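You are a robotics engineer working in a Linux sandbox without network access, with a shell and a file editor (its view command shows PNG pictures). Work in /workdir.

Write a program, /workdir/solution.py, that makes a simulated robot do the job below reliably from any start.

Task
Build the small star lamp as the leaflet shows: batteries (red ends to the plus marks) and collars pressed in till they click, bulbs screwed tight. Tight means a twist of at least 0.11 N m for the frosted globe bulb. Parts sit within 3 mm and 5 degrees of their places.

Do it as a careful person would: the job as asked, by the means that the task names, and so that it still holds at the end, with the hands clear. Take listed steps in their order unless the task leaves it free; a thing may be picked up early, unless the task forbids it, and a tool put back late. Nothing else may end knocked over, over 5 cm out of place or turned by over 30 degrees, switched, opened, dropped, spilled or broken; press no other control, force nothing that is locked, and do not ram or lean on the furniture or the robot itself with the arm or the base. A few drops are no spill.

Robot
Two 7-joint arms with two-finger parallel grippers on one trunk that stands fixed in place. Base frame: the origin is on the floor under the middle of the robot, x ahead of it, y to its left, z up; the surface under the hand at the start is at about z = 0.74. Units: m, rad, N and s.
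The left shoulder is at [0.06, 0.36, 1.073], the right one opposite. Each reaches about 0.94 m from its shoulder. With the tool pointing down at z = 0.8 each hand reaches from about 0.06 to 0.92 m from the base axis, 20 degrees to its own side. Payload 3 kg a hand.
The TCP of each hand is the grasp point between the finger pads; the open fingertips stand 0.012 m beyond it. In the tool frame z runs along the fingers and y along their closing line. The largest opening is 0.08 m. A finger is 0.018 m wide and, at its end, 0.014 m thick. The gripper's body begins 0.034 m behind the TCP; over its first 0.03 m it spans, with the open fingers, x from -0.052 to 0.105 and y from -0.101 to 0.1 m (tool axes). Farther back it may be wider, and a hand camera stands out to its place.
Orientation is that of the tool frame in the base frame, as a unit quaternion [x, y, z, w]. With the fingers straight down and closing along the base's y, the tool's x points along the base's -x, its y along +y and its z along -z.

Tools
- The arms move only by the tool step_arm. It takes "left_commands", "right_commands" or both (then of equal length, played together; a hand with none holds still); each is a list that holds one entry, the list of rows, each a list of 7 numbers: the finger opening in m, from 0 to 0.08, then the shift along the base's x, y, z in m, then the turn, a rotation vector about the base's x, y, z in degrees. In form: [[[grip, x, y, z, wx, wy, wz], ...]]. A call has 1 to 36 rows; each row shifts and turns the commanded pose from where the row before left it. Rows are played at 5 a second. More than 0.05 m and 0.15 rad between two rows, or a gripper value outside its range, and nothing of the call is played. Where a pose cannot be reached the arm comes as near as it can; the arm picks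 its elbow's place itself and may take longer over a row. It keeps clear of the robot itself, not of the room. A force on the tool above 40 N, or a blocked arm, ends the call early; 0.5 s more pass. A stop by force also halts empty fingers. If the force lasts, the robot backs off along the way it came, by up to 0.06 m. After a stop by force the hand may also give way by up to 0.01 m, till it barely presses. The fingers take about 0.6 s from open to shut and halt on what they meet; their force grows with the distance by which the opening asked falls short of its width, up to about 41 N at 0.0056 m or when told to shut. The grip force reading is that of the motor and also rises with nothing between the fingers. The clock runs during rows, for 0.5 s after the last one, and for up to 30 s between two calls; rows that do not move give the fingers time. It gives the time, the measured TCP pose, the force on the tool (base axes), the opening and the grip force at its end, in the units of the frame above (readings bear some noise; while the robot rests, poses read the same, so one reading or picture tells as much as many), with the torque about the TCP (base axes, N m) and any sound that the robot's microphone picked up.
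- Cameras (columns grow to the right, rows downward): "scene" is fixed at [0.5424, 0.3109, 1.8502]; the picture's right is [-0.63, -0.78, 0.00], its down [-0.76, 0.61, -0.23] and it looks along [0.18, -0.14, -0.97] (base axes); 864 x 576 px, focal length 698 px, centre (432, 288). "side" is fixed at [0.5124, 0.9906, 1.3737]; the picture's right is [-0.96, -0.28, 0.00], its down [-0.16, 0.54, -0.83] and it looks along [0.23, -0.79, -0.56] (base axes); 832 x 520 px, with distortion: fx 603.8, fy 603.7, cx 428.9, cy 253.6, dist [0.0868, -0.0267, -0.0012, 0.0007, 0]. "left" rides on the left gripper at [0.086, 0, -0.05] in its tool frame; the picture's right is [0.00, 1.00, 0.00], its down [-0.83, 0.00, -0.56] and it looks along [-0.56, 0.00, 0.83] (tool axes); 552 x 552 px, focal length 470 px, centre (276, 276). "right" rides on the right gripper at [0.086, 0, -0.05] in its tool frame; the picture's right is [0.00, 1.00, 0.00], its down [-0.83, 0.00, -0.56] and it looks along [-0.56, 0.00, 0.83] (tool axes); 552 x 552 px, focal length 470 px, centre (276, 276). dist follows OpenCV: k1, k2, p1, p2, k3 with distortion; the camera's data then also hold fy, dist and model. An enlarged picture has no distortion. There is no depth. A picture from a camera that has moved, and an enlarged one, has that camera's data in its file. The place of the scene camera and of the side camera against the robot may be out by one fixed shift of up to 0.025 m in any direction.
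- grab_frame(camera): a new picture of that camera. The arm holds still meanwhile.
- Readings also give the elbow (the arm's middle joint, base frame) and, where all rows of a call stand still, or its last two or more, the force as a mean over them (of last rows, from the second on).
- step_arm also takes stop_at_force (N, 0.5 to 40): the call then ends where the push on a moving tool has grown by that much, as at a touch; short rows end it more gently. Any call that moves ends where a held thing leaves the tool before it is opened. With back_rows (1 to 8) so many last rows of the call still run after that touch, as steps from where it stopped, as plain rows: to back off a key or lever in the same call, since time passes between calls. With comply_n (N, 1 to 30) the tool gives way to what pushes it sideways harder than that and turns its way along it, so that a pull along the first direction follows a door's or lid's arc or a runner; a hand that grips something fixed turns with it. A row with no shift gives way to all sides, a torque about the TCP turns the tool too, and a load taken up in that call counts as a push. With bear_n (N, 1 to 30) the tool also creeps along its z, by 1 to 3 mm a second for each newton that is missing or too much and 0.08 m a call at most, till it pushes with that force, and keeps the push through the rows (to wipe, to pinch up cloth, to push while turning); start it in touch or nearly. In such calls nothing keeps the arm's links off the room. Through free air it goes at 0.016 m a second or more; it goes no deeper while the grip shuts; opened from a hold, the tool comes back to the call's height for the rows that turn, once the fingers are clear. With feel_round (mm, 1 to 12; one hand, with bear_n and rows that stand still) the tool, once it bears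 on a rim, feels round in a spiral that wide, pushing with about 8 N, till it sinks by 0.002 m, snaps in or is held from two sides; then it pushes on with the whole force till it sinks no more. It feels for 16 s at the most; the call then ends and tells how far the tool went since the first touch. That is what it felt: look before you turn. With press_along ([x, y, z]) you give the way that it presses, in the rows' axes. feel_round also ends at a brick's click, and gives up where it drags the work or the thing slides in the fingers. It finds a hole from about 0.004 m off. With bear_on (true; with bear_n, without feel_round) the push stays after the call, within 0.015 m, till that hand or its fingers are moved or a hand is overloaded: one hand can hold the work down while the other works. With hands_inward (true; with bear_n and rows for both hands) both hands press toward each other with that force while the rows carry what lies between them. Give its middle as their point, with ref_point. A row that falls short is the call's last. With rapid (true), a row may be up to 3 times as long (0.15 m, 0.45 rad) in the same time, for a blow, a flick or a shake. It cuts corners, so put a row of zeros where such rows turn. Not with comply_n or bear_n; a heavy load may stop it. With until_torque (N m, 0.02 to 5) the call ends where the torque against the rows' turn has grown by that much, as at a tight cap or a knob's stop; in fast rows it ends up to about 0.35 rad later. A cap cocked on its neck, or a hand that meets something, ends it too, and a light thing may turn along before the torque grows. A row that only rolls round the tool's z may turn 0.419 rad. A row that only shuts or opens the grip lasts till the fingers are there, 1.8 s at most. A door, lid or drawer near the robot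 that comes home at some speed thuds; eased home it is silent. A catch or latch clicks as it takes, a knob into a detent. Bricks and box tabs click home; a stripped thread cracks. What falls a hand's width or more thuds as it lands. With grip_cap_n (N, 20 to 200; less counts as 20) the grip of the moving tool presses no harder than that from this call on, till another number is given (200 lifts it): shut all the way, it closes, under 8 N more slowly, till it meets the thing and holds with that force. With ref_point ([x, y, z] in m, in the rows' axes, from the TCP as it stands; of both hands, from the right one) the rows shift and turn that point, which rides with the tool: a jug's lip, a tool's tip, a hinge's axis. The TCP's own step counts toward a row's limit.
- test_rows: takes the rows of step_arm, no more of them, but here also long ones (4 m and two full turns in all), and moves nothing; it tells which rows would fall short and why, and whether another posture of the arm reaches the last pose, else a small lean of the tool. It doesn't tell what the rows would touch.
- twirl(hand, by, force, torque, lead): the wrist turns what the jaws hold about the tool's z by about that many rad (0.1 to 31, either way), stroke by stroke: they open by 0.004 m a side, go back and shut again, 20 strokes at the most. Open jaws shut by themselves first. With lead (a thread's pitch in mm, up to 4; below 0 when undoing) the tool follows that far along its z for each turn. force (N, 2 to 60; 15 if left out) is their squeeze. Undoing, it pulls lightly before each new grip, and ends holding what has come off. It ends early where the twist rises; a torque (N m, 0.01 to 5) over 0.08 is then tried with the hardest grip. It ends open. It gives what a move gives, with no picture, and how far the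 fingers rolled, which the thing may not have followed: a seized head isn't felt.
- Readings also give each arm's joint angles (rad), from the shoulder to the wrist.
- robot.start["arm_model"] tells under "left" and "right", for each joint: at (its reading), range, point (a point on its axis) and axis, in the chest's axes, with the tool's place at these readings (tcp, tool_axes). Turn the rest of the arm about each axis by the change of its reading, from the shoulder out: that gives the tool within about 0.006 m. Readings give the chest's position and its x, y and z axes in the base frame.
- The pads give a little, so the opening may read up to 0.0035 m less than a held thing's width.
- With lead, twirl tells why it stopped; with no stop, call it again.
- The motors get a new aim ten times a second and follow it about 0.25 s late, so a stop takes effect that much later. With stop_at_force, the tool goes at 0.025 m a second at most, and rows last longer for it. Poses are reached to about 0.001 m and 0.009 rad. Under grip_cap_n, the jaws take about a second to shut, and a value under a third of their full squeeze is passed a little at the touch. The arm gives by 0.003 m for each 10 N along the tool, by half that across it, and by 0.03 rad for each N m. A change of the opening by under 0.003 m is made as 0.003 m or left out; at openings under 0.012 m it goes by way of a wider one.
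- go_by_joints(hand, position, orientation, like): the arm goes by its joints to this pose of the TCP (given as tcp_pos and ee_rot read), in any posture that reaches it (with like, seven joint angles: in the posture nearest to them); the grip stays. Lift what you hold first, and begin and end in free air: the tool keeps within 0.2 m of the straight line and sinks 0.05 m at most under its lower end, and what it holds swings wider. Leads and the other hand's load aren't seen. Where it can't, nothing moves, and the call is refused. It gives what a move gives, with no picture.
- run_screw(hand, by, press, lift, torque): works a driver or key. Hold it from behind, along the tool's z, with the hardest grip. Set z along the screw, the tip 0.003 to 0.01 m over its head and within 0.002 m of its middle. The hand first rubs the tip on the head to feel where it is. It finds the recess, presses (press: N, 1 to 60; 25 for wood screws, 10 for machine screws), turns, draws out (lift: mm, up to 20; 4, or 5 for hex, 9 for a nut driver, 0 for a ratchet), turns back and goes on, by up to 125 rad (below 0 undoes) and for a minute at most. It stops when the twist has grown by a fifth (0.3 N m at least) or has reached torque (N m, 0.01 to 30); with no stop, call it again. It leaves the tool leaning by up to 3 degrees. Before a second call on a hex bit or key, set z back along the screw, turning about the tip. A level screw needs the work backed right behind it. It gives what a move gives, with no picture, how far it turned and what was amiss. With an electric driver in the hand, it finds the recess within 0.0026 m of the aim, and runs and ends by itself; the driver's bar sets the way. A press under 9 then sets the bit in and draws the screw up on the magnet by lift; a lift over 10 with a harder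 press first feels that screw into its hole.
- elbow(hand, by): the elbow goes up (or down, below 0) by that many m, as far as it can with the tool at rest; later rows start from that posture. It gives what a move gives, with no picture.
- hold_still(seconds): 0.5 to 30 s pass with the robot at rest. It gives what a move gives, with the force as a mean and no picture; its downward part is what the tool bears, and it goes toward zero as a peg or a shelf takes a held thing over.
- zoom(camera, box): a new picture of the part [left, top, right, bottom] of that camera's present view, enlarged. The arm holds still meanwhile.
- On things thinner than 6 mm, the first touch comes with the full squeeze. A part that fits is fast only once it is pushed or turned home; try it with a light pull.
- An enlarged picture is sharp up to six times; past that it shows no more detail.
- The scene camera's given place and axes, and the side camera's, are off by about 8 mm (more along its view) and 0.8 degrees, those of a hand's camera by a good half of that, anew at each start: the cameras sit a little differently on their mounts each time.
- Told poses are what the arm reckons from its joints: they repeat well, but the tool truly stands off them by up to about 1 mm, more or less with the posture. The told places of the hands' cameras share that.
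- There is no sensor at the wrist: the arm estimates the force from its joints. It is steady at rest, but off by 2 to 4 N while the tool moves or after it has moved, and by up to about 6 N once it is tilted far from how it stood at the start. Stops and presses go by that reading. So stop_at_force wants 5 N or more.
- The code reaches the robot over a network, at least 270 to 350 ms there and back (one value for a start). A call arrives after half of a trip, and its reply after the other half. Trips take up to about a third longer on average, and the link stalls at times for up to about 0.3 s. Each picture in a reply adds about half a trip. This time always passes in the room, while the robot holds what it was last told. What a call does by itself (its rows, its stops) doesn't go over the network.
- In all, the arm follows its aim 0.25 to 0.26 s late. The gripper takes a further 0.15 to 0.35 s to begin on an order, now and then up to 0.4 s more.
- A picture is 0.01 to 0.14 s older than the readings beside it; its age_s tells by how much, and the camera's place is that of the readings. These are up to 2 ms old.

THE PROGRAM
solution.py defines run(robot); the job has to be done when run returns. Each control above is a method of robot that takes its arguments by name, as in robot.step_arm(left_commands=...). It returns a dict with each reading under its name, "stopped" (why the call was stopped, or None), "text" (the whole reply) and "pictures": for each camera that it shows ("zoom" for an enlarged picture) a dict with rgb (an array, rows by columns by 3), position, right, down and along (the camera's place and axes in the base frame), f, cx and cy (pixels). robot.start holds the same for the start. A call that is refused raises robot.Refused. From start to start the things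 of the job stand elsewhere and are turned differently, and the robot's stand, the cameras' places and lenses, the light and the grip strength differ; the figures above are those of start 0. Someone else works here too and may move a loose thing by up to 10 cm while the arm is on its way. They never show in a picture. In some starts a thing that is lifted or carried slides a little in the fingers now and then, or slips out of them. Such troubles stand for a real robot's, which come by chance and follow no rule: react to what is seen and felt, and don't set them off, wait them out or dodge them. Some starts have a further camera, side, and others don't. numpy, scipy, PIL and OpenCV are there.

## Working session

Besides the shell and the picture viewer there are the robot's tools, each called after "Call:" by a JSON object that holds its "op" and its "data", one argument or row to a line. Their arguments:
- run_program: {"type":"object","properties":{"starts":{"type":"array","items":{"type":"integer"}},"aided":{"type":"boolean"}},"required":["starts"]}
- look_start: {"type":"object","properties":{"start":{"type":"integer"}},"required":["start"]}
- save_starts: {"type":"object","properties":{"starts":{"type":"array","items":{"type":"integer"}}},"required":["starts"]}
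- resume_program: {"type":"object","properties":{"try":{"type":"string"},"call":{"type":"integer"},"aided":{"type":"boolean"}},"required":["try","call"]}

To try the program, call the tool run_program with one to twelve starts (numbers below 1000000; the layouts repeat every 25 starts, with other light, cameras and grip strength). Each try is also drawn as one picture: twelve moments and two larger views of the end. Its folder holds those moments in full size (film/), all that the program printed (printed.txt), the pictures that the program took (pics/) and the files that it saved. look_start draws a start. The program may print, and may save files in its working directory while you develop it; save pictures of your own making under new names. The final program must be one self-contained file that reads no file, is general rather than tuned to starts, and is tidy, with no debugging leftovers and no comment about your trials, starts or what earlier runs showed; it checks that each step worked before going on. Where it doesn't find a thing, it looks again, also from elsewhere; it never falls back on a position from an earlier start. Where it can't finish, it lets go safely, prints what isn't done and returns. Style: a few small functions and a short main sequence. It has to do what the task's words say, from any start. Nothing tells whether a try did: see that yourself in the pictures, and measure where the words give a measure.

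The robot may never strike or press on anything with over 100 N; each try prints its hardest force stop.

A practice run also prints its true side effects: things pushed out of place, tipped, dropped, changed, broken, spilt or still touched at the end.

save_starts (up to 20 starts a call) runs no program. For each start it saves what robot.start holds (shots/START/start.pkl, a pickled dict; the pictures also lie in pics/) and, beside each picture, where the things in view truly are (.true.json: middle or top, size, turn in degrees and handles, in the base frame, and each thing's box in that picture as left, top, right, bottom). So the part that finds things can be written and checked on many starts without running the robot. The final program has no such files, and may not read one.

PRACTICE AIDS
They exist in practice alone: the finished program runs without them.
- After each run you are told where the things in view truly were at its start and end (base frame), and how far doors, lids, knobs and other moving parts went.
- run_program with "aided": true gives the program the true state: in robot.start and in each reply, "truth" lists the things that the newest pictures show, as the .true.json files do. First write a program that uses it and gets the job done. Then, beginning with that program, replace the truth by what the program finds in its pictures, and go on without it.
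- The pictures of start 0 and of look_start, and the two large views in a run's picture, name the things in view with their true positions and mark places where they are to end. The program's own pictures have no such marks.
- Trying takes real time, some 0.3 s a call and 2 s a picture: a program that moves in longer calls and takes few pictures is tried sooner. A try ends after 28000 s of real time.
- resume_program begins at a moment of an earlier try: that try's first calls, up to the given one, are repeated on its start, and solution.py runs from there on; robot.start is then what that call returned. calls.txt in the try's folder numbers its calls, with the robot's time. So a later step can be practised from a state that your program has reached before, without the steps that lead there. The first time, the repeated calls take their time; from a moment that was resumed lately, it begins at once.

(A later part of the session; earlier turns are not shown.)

```bash
cd /workdir; ls; ls src dev runs; wc -l src/*; cat src/build.sh src/resume.sh
```

```text
dev
pics
runs
shots
solution.py
src
start0
view
dev:
cs.py
e1.py
e2.py
e3.py
e4.py
e5.py
e6.py
e7.py
fit0.py
fv.py
geo.py
lib0.py
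lv.py
m1.py
m2.py
mont.py
ov0.py
t0.py
t1.py
t2.py
t3.py
t4.py
t5.py
t6.py
x0.npy
x1.py
z.py

runs:
003_start0
004_start0
005_start0
006_start0
007_start0
008_start0
009_start0
010_start0
011_start0
012_start0
013_start0
014_start0
015_start0
016_start0
017_start0
018_start0
019_start0

src:
a_vision.py
b_hand.py
build.sh
c_job.py
resume.sh
z_hook.py
  336 src/a_vision.py
  137 src/b_hand.py
    5 src/build.sh
  446 src/c_job.py
    4 src/resume.sh
   82 src/z_hook.py
 1010 total
#!/bin/bash
# build.sh [dev [extra]] 
cd /workdir/src
if [ "$1" = dev ]; then cat a_vision.py b_hand.py c_job.py z_hook.py > ../solution.py; [ -n "$2" ] && echo "$2" >> ../solution.py; else cat a_vision.py b_hand.py c_job.py > ../solution.py; fi
cd ..; python3 -m pyflakes solution.py 2>/dev/null; python3 -c "import solution"; wc -l solution.py
#!/bin/bash
# resume.sh run call [extra]
f=$(ls /workdir/runs/$(printf %03d $1)_*/state$(printf %04d $2).pkl)
/workdir/src/build.sh dev "import base64 as _b; _S['resume'] = _pk.loads(_b.b64decode('$(base64 -w0 $f)')); $3"
```

```bash
cd /workdir; cat src/a_vision.py
```

```text
"""Builds the small star lamp: batteries, face, collars and bulbs, in the leaflet's order."""
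from collections import namedtuple
from copy import copy

import cv2
import numpy as np
from scipy.ndimage import map_coordinates
from scipy.optimize import least_squares
from scipy.spatial.transform import Rotation

MM = 0.001
DEG = np.pi / 180
TABLE = 0.74
UP = np.array([0.0, 0.0, 1.0])
FIFTHS = np.arange(5) * 72 * DEG


# ---------------------------------------------------------------- poses, as 4 x 4 matrices

def frame(position=(0, 0, 0), turn=(0, 0, 0)):
    pose = np.eye(4)
    pose[:3, :3] = Rotation.from_rotvec(turn).as_matrix()
    pose[:3, 3] = position
    return pose


def apply(pose, points):
    return np.asarray(points) @ pose[:3, :3].T + pose[:3, 3]


def shifted(pose, shift):
    return frame(shift) @ pose


def yaw_of(pose):
    return np.arctan2(pose[1, 0], pose[0, 0])


def turn_of(matrix):
    return Rotation.from_matrix(matrix[:3, :3]).as_rotvec()


def weighed(pose, length, angle):
    """How far the pose is from none, in these units."""
    return np.r_[pose[:3, 3] / length, turn_of(pose) / angle]


def level(angles):
    """Horizontal unit vectors at these angles."""
    return np.stack([np.cos(angles), np.sin(angles), np.zeros_like(angles)], -1)


def apart(a, b):
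    """Horizontal distance between two points."""
    return np.hypot(a[0] - b[0], a[1] - b[1])


def wrapped(angle, period=2 * np.pi):
    return (angle + period / 2) % period - period / 2


# ---------------------------------------------------------------- pictures

class View:
    """A hand camera's picture, white-balanced, with the camera's corrected pose."""

    def __init__(self, picture, mount, gains):
        axes = np.array([picture[key] for key in ("right", "down", "along")]).T
        self.told = frame(picture["position"], turn_of(axes))
        self.camera = self.told @ mount
        self.focal, self.centre = picture["f"], np.array([picture["cx"], picture["cy"]]) - 0.5
        r, g, b = cv2.split(cv2.GaussianBlur(np.float32(picture["rgb"] * gains), (0, 0), 0.8) + 4)
        self.red, self.yellow, self.light = np.log(r / g), np.log(g / b), g / 128
        self.brassy = (g - b) / np.maximum(g - 34, 25) + 0.6 * np.clip((g - 200) / 50, 0, 1)
        self.shades = (self.red, self.yellow, self.brassy, b / 128, (r - b) / 128)
        self.clear = np.ones(g.shape, bool)

    def project(self, points, camera=None):
        camera = self.camera if camera is None else camera
        seen = (points - camera[:3, 3]) @ camera[:3, :3]
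        return seen[..., :2] / np.maximum(seen[..., 2:], MM) * self.focal + self.centre

    def hide_below(self, points):
        """Rules out the picture's rows from these points down, where the fingers and their load are."""
        self.clear[max(0, int(np.min(self.project(points)[..., 1])) - 6):] = False

    def hide(self, kind, pose):
        """Rules out what the held part covers."""
        if kind is FACE:
            self.clear &= cv2.dilate(np.uint8(is_copper(self)), np.ones((7, 7))) == 0
        else:
            self.hide_below(apply(pose, [[-25 * MM, 0, -7 * MM] if kind is BATTERY else [-17 * MM, 0, -9 * MM],
                                         [0, 0, -40 * MM * (kind is BULB)]]))

    def whole(self):
        view = copy(self)
        view.clear = np.ones_like(self.clear)
        return view

    def sample(self, image, pixels):
        return map_coordinates(np.float32(image), [pixels[..., 1], pixels[..., 0]], order=1)

    def plan(self, mask, height):
        """The mask laid on the table's grid at that height: 1 in it, -1 off it, 0 where unseen."""
        pixels = np.float32(self.project(GRID + height * UP))
        return cv2.remap(np.float32((2.0 * mask - 1) * self.clear), pixels, None, cv2.INTER_LINEAR)


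def white_balance(picture):
    """Channel gains that give the wooden table its usual colour."""
    view = View(picture, np.eye(4), np.ones(3))
    wood = (abs(view.red - 0.23) < 0.17) & (abs(view.yellow - 0.5) < 0.17)
    return np.exp([0.23 - np.median(view.red[wood]), 0, np.median(view.yellow[wood]) - 0.5])


CELL = 2.5 * MM
GRID = np.stack(np.meshgrid(np.arange(0.45, 1.0, CELL), np.arange(-0.5, 0.75, CELL), [0.0], indexing="ij"), -1)[:, :, 0]


def is_brass(view):
    rims = cv2.morphologyEx(np.uint8(view.brassy > 0.68), cv2.MORPH_OPEN, np.ones((2, 2)))
    outlines = cv2.findContours(rims, cv2.RETR_EXTERNAL, cv2.CHAIN_APPROX_SIMPLE)[0]
    return cv2.drawContours(rims, [cv2.convexHull(outline) for outline in outlines], -1, 1, -1) > 0


def is_copper(view):
    return view.red > 0.4


def is_lamp(view):
    return is_copper(view) | (view.yellow < 0.27)


def is_white(view):
    return (abs(view.yellow) < 0.25) & (view.light > 0.7)


def is_blue(view):
    return (view.yellow < -0.15) & (view.red < -0.1)


def is_red(view):
    return (view.red > 0.55) & (view.yellow < 0.3)


# ---------------------------------------------------------------- shapes
# A shape gives the edges seen from an eye, one row for each sample: point, outward direction,
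# tangent, and the blend of View.shades that drops on crossing the edge outward.

REDDER, YELLOWER, BRASSIER, WHITER, COOLER = np.diag([1.0, 1.0, 1.0, 1.0, -1.0])

SOCKET_SPREAD, SOCKET_TOP = 74.2 * MM, 45 * MM
SOCKETS = SOCKET_SPREAD * level(FIFTHS)
SLOTS = np.array([[14.5, 0, 16], [-14.5, 0, 16]]) * MM
PLUS_MARKS = np.array([[14.5, -36.2, 6], [-14.5, -36.2, 6]]) * MM
PAN_STAR, PAN_WALL = (142 * MM, 70 * MM), 35 * MM
FACE_STAR, FACE_SEAT = (133 * MM, 65.7 * MM), 27 * MM
GLOBE = 17.5 * MM


def edges(points, outward, tangents, blend):
    return np.hstack([points, outward, tangents, np.tile(blend, (len(points), 1))])


def moved(rows, pose):
    turn = pose[:3, :3].T
    return np.hstack([apply(pose, rows[:, :3]), rows[:, 3:6] @ turn, rows[:, 6:9] @ turn, rows[:, 9:]])


def circle(radius, height, blend, count=36):
    outward = level(np.arange(count) * 2 * np.pi / count)
    return edges(radius * outward + height * UP, outward, np.cross(UP, outward), blend)


def star_corners(tip, notch):
    return level(np.arange(10) * 36 * DEG) * np.tile([tip, notch], 5)[:, None]


def star(size, blend, count=16):
    corners = star_corners(*size)
    sides = np.roll(corners, -1, 0) - corners
    points = (corners[:, None] + np.linspace(0.08, 0.92, count)[:, None] * sides[:, None]).reshape(-1, 3)
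    tangents = np.repeat(sides / np.linalg.norm(sides[0]), count, 0)
    return edges(points, np.cross(tangents, UP), tangents, blend)


def facing(rows, eye):
    return ((eye - rows[:, :3]) * rows[:, 3:6]).sum(1) > 0


def prism(outline, bottom, top, eye):
    """The outline's silhouette when drawn up from bottom to top and seen from above."""
    rows = outline.copy()
    rows[:, 2] = np.where(facing(outline, eye), bottom, top)
    return rows


def flanks(radius, heights, eye, blend):
    """The two straight sides of an upright cylinder."""
    spread = np.arccos(min(1.0, radius / np.hypot(*eye[:2])))
    outward = np.repeat(level(np.arctan2(eye[1], eye[0]) + np.array([-spread, spread])), len(heights), 0)
    return edges(radius * outward + np.tile(heights, 2)[:, None] * UP, outward, np.tile(UP, (len(outward), 1)), blend)


def socket_shape(eye):
    return np.vstack([circle(10.65 * MM, 44.7 * MM, WHITER), circle(7.27 * MM, 44.6 * MM, -WHITER)])


def lamp_shape(eye):
    return np.vstack([prism(star(PAN_STAR, COOLER), 0.6 * MM, PAN_WALL, eye)]
                     + [moved(socket_shape(eye - place), frame(place)) for place in SOCKETS])


def hole(radius, blend, count):
    rows = circle(radius, 0, blend, count)
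    rows[:, 3:6] *= -1
    return rows


def face_shape(eye):
    holes = [moved(hole(11.7 * MM, REDDER, 24), frame(place)) for place in SOCKETS]
    return prism(np.vstack([star(FACE_STAR, REDDER, 32)] + holes), 0, 3 * MM, eye)


def collar_shape(eye):
    bottom, top = -7 * MM, 5.8 * MM
    bore = prism(hole(11 * MM, BRASSIER, 40), bottom, top, eye)
    other_end = bore[:, :2] + (eye[:2] - bore[:, :2]) * (bottom + top - 2 * bore[:, 2:3]) / (eye[2] - bore[:, 2:3])
    return np.vstack([prism(circle(15.4 * MM, 0, BRASSIER, 60), bottom, top, eye), bore[np.hypot(*other_end.T) < 10.5 * MM]])


def globe_shape(eye):
    distance = np.linalg.norm(eye)
    axis = np.cross(UP, eye)
    toward = frame(turn=axis / np.linalg.norm(axis) * np.arccos(eye[2] / distance))
    ring = circle(GLOBE * np.sqrt(1 - (GLOBE / distance) ** 2), GLOBE ** 2 / distance, 0.5 * WHITER - YELLOWER, 72)
    return moved(ring, toward)


def battery_shape(eye):
    """The battery lies along x, its red end ahead."""
    laid = frame(turn=(0, -90 * DEG, 0))
    eye = apply(laid.T, eye)
    end, seam = circle(7 * MM, 24.7 * MM, COOLER), circle(7 * MM, -10.7 * MM, COOLER)
    end, seam = end[facing(end, eye) != (eye[2] > 25 * MM)], seam[facing(seam, eye)]
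    seam[:, 3:6] = -UP
    return moved(np.vstack([end, seam, flanks(7 * MM, np.linspace(-8, 22, 16) * MM, eye, COOLER),
                            flanks(7 * MM, np.linspace(-22, -13, 5) * MM, eye, REDDER)]), laid)


def box(left, right, half):
    return np.array([[left, -half], [right, -half], [right, half], [left, half]]) * MM


class Kind:
    def __init__(self, name, shape, rest, heights, patches, yaws):
        self.name, self.shape, self.rest, self.heights, self.patches, self.yaws = name, shape, rest, heights, patches, yaws


LAMP = Kind("pan", lamp_shape, 0, (0, PAN_WALL), [(is_lamp, star_corners(*PAN_STAR))], np.arange(0, 72, 4) * DEG)
FACE = Kind("face", face_shape, 0, (0, 3 * MM), [(is_copper, star_corners(*FACE_STAR))], np.arange(0, 72, 4) * DEG)
COLLAR = Kind("collar", collar_shape, 7 * MM, (-7 * MM, 7 * MM), [(is_brass, circle(15.5 * MM, 0, WHITER))], [0])
BULB = Kind("bulb", globe_shape, 42.5 * MM, (-4 * MM, 4 * MM), [(is_white, circle(GLOBE, 0, WHITER))], [0])
BATTERY = Kind("battery", battery_shape, 13 * MM, (-2 * MM, 2 * MM),
               [(is_blue, box(-25, 11, 7)), (is_red, box(11, 25, 7))], np.arange(0, 360, 12) * DEG)


# ---------------------------------------------------------------- finding and measuring things

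def stencil(outline, yaw):
    """A filter that answers 1 to a patch of this outline: a band inside it less a band outside."""
    size = 2 * int(np.linalg.norm(outline[:, :2], axis=1).max() / CELL) + 13
    corners = outline[:, :2] @ frame(turn=yaw * UP)[:2, :2].T / CELL + size / 2
    fine = cv2.fillPoly(np.zeros((4 * size,) * 2, np.float32), [np.int32(4 * corners[:, ::-1])], 1)
    patch = cv2.resize(fine, (size, size), interpolation=cv2.INTER_AREA)
    bands = cv2.GaussianBlur(patch, (0, 0), 1.2) - cv2.GaussianBlur(patch, (0, 0), 2.5)
    return bands / (bands * (2 * patch - 1)).sum()


def spot(view, kind, height, least=0.45):
    """Rough poses of the things of a kind that the view shows at that height, best first."""
    plans = [np.minimum(*[view.plan(mask(view), height + z) for z in kind.heights]) for mask, _ in kind.patches]
    scores = np.array([np.mean([cv2.filter2D(plan, -1, stencil(outline, yaw), borderType=cv2.BORDER_CONSTANT)
                                for plan, (_, outline) in zip(plans, kind.patches)], 0) for yaw in kind.yaws])
    best, poses = scores.max(0), []
    while best.max() > least and len(poses) < 12:
        cell = np.unravel_index(best.argmax(), best.shape)
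        poses.append(frame(GRID[cell] + height * UP, kind.yaws[scores[:, cell[0], cell[1]].argmax()] * UP))
        best[np.linalg.norm(GRID - GRID[cell], axis=2) < 0.02] = 0
    return poses


def trace(view, shape, pose, reach):
    """Looks for each visible edge sample up to reach pixels to either side of where it is expected."""
    rows = shape(apply(np.linalg.inv(pose), view.camera[:3, 3]))
    pixels, outward, ahead = [view.project(apply(pose, rows[:, :3] + 1e-4 * way))
                              for way in (0, rows[:, 3:6], rows[:, 6:9])]
    normals = (ahead - pixels)[:, ::-1] * [1, -1]
    normals *= (np.sign((normals * (outward - pixels)).sum(1)) / (np.linalg.norm(normals, axis=1) + 1e-9))[:, None]
    offsets = np.arange(-reach - 1, reach + 1.1, 0.5)
    line = pixels[:, None] + offsets[:, None] * normals[:, None]
    visible = view.sample(view.clear, line[:, [len(offsets) // 2 - 5, len(offsets) // 2 + 5]]).min(1) > 0.99
    rows, line, pixels, normals = rows[visible], line[visible], pixels[visible], normals[visible]
    profile = sum(view.sample(shade, line) * rows[:, [9 + k]] for k, shade in enumerate(view.shades))
    drop = (profile[:, :-2] - profile[:, 2:]) * (view.sample(view.clear, line) > 0.99)[:, 2:]
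    peak = 1 + (drop * (1 - 0.5 * (offsets[1:-1] / reach) ** 2))[:, 1:-1].argmax(1)
    before, top, after = [drop[np.arange(len(drop)), peak + k] for k in (-1, 0, 1)]
    offset = offsets[peak + 1] + 0.25 * np.clip((before - after) / np.minimum(before - 2 * top + after, -1e-6), -2, 2)
    weights = np.clip((top - 0.015) / 0.03, 0, 1)
    return rows[:, :3], pixels + offset[:, None] * normals, normals * weights[:, None]


def misses(view, traced, pose, camera=None):
    points, found, normals = traced
    return ((view.project(apply(pose, points), camera) - found) * normals).sum(1)


def refine(view, shape, pose, give, doubt=7 * MM):
    """Fits the pose to edges up to doubt away; give is the play in its six freedoms (mm, degrees).

    Returns the pose and the share of the visible edges that bear it out."""
    scale = np.array(give) * np.repeat([MM, DEG], 3)
    step = np.zeros(6)

    def stepped(step):
        return pose @ frame(*np.split(step * scale, 2))

    widest = max(6, doubt * view.focal / np.linalg.norm(pose[:3, 3] - view.camera[:3, 3]))
    for reach in np.geomspace(widest, 2, 5).round():
        traced = trace(view, shape, stepped(step), reach)
        if len(traced[0]) < 15:
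            return pose, 0.0
        step = least_squares(lambda s: np.r_[misses(view, traced, stepped(s)), s], step,
                             loss="cauchy", f_scale=reach / 3, max_nfev=12).x
    sharp = np.linalg.norm(traced[2], axis=1) > 0.5
    return stepped(step), np.mean(sharp & (abs(misses(view, traced, stepped(step))) < 1.2))
```

```bash
cd /workdir; cat src/b_hand.py src/z_hook.py
```

```text
# ---------------------------------------------------------------- the hands

class Setback(Exception):
    """A step did not work out and may be tried again."""


DOWN = frame(turn=(0, np.pi, 0))
CAMERA = frame((0.086, 0, -0.05), (0, -34.2 * DEG, 0)) @ frame(turn=90 * DEG * UP)
SIGHT = apply(CAMERA, [0, -0.12, 1]) - CAMERA[:3, 3]
ARM_LENGTH = 0.705


def stance(position, heading, lean):
    """A tool pose: pointing down, turned to the heading, then tipped by the rotation vector lean."""
    return frame(position, lean) @ frame(turn=heading * UP) @ DOWN


def backed(pose, distance):
    return pose @ frame(-distance * UP)


class Hand:
    def __init__(self, robot, side):
        self.robot, self.side = robot, side
        self.sign = 1 if side == "left" else -1
        self.shoulder = np.array([0.06, 0.36 * self.sign, 1.073])
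        self.heading = (-45 if side == "left" else 180) * DEG
        self.gains = white_balance(robot.start["pictures"][side])
        self.mount, self.offset = np.eye(4), np.eye(4)
        self.grip, self.clicks = 0.08, 0
        self.read(robot.start)

    def read(self, reply):
        turn = Rotation.from_quat(reply[self.side + "_ee_rot"]).as_rotvec()
        self.told = frame(reply[self.side + "_tcp_pos"], turn)
        self.pose = self.told @ self.offset
        self.opening = reply[self.side + "_opening"]
        self.torque = reply[self.side + "_torque"][2]
        self.clicks += "snap" in (reply.get("heard") or "")
        return reply

    def look(self):
        """Takes a picture; the camera's place also tells the hand's pose, more steadily than its reading."""
        view = View(self.robot.grab_frame(camera=self.side)["pictures"][self.side], self.mount, self.gains)
        self.pose = view.told @ np.linalg.inv(CAMERA)
        change = np.linalg.inv(self.told @ self.offset) @ self.pose
        self.offset = self.offset @ frame(0.3 * change[:3, 3], 0.3 * turn_of(change))
        view.hide_below(apply(self.pose, [0.011, 0, 0.014]))
        return view

    def play(self, rows, **options):
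        """Plays rows of shift and turn (rad) at the present grip; tells why they stopped, if they did."""
        rows = [[self.grip, *map(float, row[:3]), *map(float, np.degrees(row[3:]))] for row in rows]
        for first in range(0, len(rows), 36):
            reply = self.read(self.robot.step_arm(**{self.side + "_commands": [rows[first:first + 36]]}, **options))
            if reply["stopped"]:
                return reply["stopped"]
        return None

    def jaws(self, opening):
        self.grip = opening
        self.play([np.zeros(6)])

    def bearing(self, point):
        return np.arctan2(point[1] - self.shoulder[1], point[0] - self.shoulder[0])

    def parts_of(self, pose):
        """Position, heading and lean of a pose, the heading taken within the wrist's range."""
        axis = np.cross(-UP, pose[:3, 2])
        lean = axis / np.sinc(np.arccos(np.clip(-pose[2, 2], -1, 1)) / np.pi)
        middle = self.bearing(pose[:3, 3]) - self.sign * 45 * DEG
        return np.r_[pose[:3, 3], middle + wrapped(yaw_of(frame(turn=-lean) @ pose @ DOWN) - middle), lean]

    def move(self, *targets, pace=0.04, **options):
        """Goes through the poses in straight lines, pace metres a row at most."""
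        path = [self.pose]
        for target in targets:
            start, change = self.parts_of(path[-1]), self.parts_of(target) - self.parts_of(path[-1])
            turning = np.linalg.norm(change[4:]) * 1.2 + abs(change[3])
            count = int(max(np.linalg.norm(change[:3]) / pace, turning / 0.14)) + 1
            path += [stance(at[:3], at[3], at[4:]) for at in start + np.outer(np.arange(1, count + 1) / count, change)]
        return self.play([np.r_[b[:3, 3] - a[:3, 3], turn_of(b[:3, :3] @ a[:3, :3].T)]
                          for a, b in zip(path, path[1:])], **options)

    def reach(self, *targets):
        """Moves through free air, and makes sure that the hand has arrived."""
        for _ in range(3):
            if self.move(*targets):
                raise Setback(f"the {self.side} hand met something on its way")
            targets = targets[-1:]
            error = np.linalg.inv(self.pose) @ targets[0]
            if np.linalg.norm(error[:3, 3]) < 1.5 * MM and np.linalg.norm(turn_of(error)) < DEG:
                return
        raise Setback(f"the {self.side} hand can't reach {targets[0][:3, 3].round(3)}")

    def travel(self, target, height=TABLE + 0.115):
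        """Goes to the pose by way of a height that clears the work."""
        ends = [shifted(pose, (height - pose[2, 3]) * UP) for pose in (self.pose, target) if pose[2, 3] < height]
        self.reach(*ends, target)

    def sink(self, depth, force, pace=3 * MM):
        """Goes straight down till it meets that force; tells whether it did."""
        return bool(self.move(shifted(self.pose, -depth * UP), pace=pace, stop_at_force=force))

    def rise(self, height):
        self.move(shifted(self.pose, height * UP), pace=0.02)

    def can_reach(self, pose):
        arm = apply(pose, -0.207 * UP) - self.shoulder
        across = arm - (arm @ pose[:3, 2]) * pose[:3, 2]
        return np.linalg.norm(arm - 0.088 * across / np.linalg.norm(across)) < ARM_LENGTH

    def aimed(self, position, heading, pitch=0.0):
        """The pose at that heading from the arm's bearing; a pitch tips the fingers to the camera's side."""
        return frame(position, (self.bearing(position) + heading) * UP) @ DOWN @ frame(turn=(0, pitch, 0))

    def leaning(self, position, heading, lean):
        """The pose at that heading from the arm's bearing, leaning away from the shoulder."""
        bearing = self.bearing(position)
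        return stance(position, bearing + heading, -lean * level(bearing + 90 * DEG))

    def look_at(self, point, distance, heading=None, least_lean=0):
        """Aims the camera at the point from that far off and takes a picture."""
        heading = self.heading if heading is None else heading
        for lean in np.arange(20 if heading == 180 * DEG else least_lean, 41, 2) * DEG:
            pose = self.leaning(point, heading, lean) @ frame(-distance * SIGHT - CAMERA[:3, 3])
            if self.can_reach(pose):
                break
        self.travel(pose)
        return self.look()

    def park(self):
        place = np.array([0.52, 0.47 if self.side == "left" else -0.3, TABLE + 0.25])
        if np.linalg.norm(self.pose[:3, 3] - place) > 0.02:
            self.travel(self.leaning(place, self.parts_of(self.pose)[3] - self.bearing(self.pose[:3, 3]), 0))


# ================= development hooks (not in the final program) =================
import pickle as _pk, time as _time, traceback as _tb
_S = dict(t=0.0, n=0, truth=None, calls=0, w0=_time.time())
def _f(T): return f"{(T[:3,3]*1000).round(1).tolist()} {np.degrees(turn_of(T)).round(1).tolist()}".replace(', ',' ')
def _log(*a): print(f"[{_S['t']:6.1f} c{_S['calls']}]", *a)
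class _Robot:
    def __init__(s, r): s._r = r; s.start = r.start; s.Refused = r.Refused
    def __getattr__(s, name):
        def call(**k):
            r = getattr(s._r, name)(**k); _S['t'] = r.get('time_s', _S['t']); _S['calls'] += 1; _S['last'] = r
            if r.get('truth'): _S['truth'] = r['truth']
            sd = 'left' if 'left_commands' in k else 'right'
            short = [l for l in r['text'].split('\n') if 'short' in l or 'reach' in l]
            if name == 'step_arm' and (r['stopped'] or r.get('heard') or short or 'stop_at_force' in k or 'until_torque' in k):
                _log('    ', sd[0], {a: b for a, b in k.items() if 'commands' not in a}, r[sd+'_tcp_pos'], 'f', r[sd+'_ft_force'], 'tq', r[sd+'_torque'][2], 'op', r[sd+'_opening'], (r['stopped'] or '')[:60], r.get('heard') or '', [x[:120] for x in short] or '')
            return r
        return call
def _near(point, word):
    T = [t for t in (_S['truth'] or []) if word in t['name']]
    if not T: return ''
    t = min(T, key=lambda t: np.linalg.norm(np.array(t['centre']) - point)); return f"truth {t['centre']} yaw {t['yaw']} tilt {t.get('tilt')}"
_W = dict(pan='pan', face='face', collar='collar', bulb='globe', battery='blue b')
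_look = Hand.look
def _look2(s):
    v = _look(s); _S['n'] += 1; v.n = _S['n']; p = dict(_S['last']['pictures'][s.side])
    p.update(mount=s.mount, gains=s.gains, pose=s.pose, told=s.told, opening=s.opening, truth=_S['last'].get('truth'), lamp=getattr(_S.get('job'), 'lamp', None), call=_S['calls'])
    p['rgb'] = cv2.imencode('.png', p['rgb'])[1]; _pk.dump(p, open(f"v{v.n:03d}.pkl", 'wb')); return v
Hand.look = _look2
_refine = refine
def refine(*a, **k):
    _S['fit'] = _refine(*a, **k); return _S['fit']
def _wrap(name, after, owner=None):
    f = getattr(owner, name) if owner else globals()[name]
    def g(*a, **k):
        r = f(*a, **k); after(r, *a, **k); return r
    g.__name__ = name
    setattr(owner, name, g) if owner else globals().__setitem__(name, g)
_wrap('sight', lambda r, job, v, kind: (r or hasattr(v,'n')) and _log(f"  v{getattr(v,'n',0)} sight", kind.name, [(p[:3,3]*1000).round(1).tolist() for p in r]), Job)
_wrap('track_lamp', lambda r, job, v: _log(f"  v{v.n} lamp", _f(_S['fit'][0]), 'q %.2f' % _S['fit'][1]), Job)
_ls = least_squares
def least_squares(*a, **k):
    r = _ls(*a, **k)
    if len(r.x) == 9: _log('  calib res', r.fun.round(1).reshape(-1, 6).tolist())
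    return r
_wrap('calibrate', lambda r, job, h: _log('  mount', h.side, _f(h.mount), 'lamp', _f(job.lamp), 'offset', _f(h.offset), _near(job.lamp[:3,3], 'pan')))
_wrap('look_closely', lambda r, job, h, kind, *g: _log(f"  v{r[0].n} close", _f(r[1]), 'q %.2f' % _S['fit'][1], _near(r[1][:3,3], _W[kind.name])))
_wrap('grasp', lambda r, h, kind, part, g: _log(f"  v{_S['n']} grasp held", _f(r), 'shift', _f(np.linalg.inv(part) @ _S['fit'][0]), 'q %.2f' % _S['fit'][1], 'op', h.opening, 'err', _f(np.linalg.inv(g) @ h.pose), _near(part[:3,3], _W[kind.name])))
_wrap('check_hold', lambda r, h, kind, held, v: _log(f"  v{v.n} hold change", _f(np.linalg.inv(h.pose @ held) @ _S['fit'][0]), 'op', h.opening, 'q %.2f' % _S['fit'][1], 'at', ((h.pose @ r)[:3,3]*1000).round(1), _near((h.pose @ r)[:3,3], _W[kind.name])))
_wrap('set_down', lambda r, job, h, kind, held, seat, *a: _log('  set down off', _f(np.linalg.inv(job.lamp @ seat) @ h.pose @ r)))
_wrap('bulb_height', lambda r, job, v, i: _log(f"  v{v.n} bulb {i} height", r and round(r*1000, 2), 'off', ((_S['fit'][0][:3,3]-job.socket(i))*1000).round(1), 'q %.2f' % _S['fit'][1], _near(job.socket(i, 0.06), 'globe')))
_wrap('twist', lambda r, h, angle, *a, **k: _log('    twist %.0f of %.0f tq %.2f' % (r[0]/DEG, angle/DEG, h.torque)))
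_sb = Setback.__init__
def _sb2(s, *a):
    _sb(s, *a); _S['fails'] = _S.get('fails', 0) + 1; _log('!!!! setback', *a)
    if _S['fails'] > _S.get('maxfail', 99): raise RuntimeError('dev: too many setbacks')
Setback.__init__ = _sb2
_attempt = attempt
def attempt(job, step, *a):
    _S['job'] = job; _log('==', step.__name__, [x for x in a if isinstance(x, (int, np.integer))], 'wall %.0f' % (_time.time()-_S['w0']))
    _S['k'] = _S.get('k', 0) + 1
    if _S.get('resume') and _S['k'] <= _S['resume']['k']: return
    if _S.get('stop') in (step.__name__, _S['k']): raise Setback('dev stop')
    r = _attempt(job, step, *a)
    plain = lambda o: {a: b for a, b in vars(o).items() if a not in ('robot', 'left', 'right')}
    _pk.dump(dict(k=_S['k'], calls=_S['calls'], n=_S['n'], job=plain(job), left=plain(job.left), right=plain(job.right)), open(f"state{_S['calls']:04d}.pkl", 'wb'))
    return r
_init = Job.__init__
def _init2(s, robot):
    st = _S.get('resume')
    if not st: return _init(s, robot)
    _S['calls'], _S['n'] = st['calls'], st['n']; vars(s).update(st['job'])
    for side in ('left', 'right'):
        h = Hand.__new__(Hand); vars(h).update(st[side]); h.robot = robot; setattr(s, side, h)
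Job.__init__ = _init2
_run = run
def run(robot):
    print('wall start', _time.strftime('%H:%M:%S'))
    try: _run(_Robot(robot))
    except Exception: print(_tb.format_exc())
    _log('end wall %.0f' % (_time.time()-_S['w0']))
```

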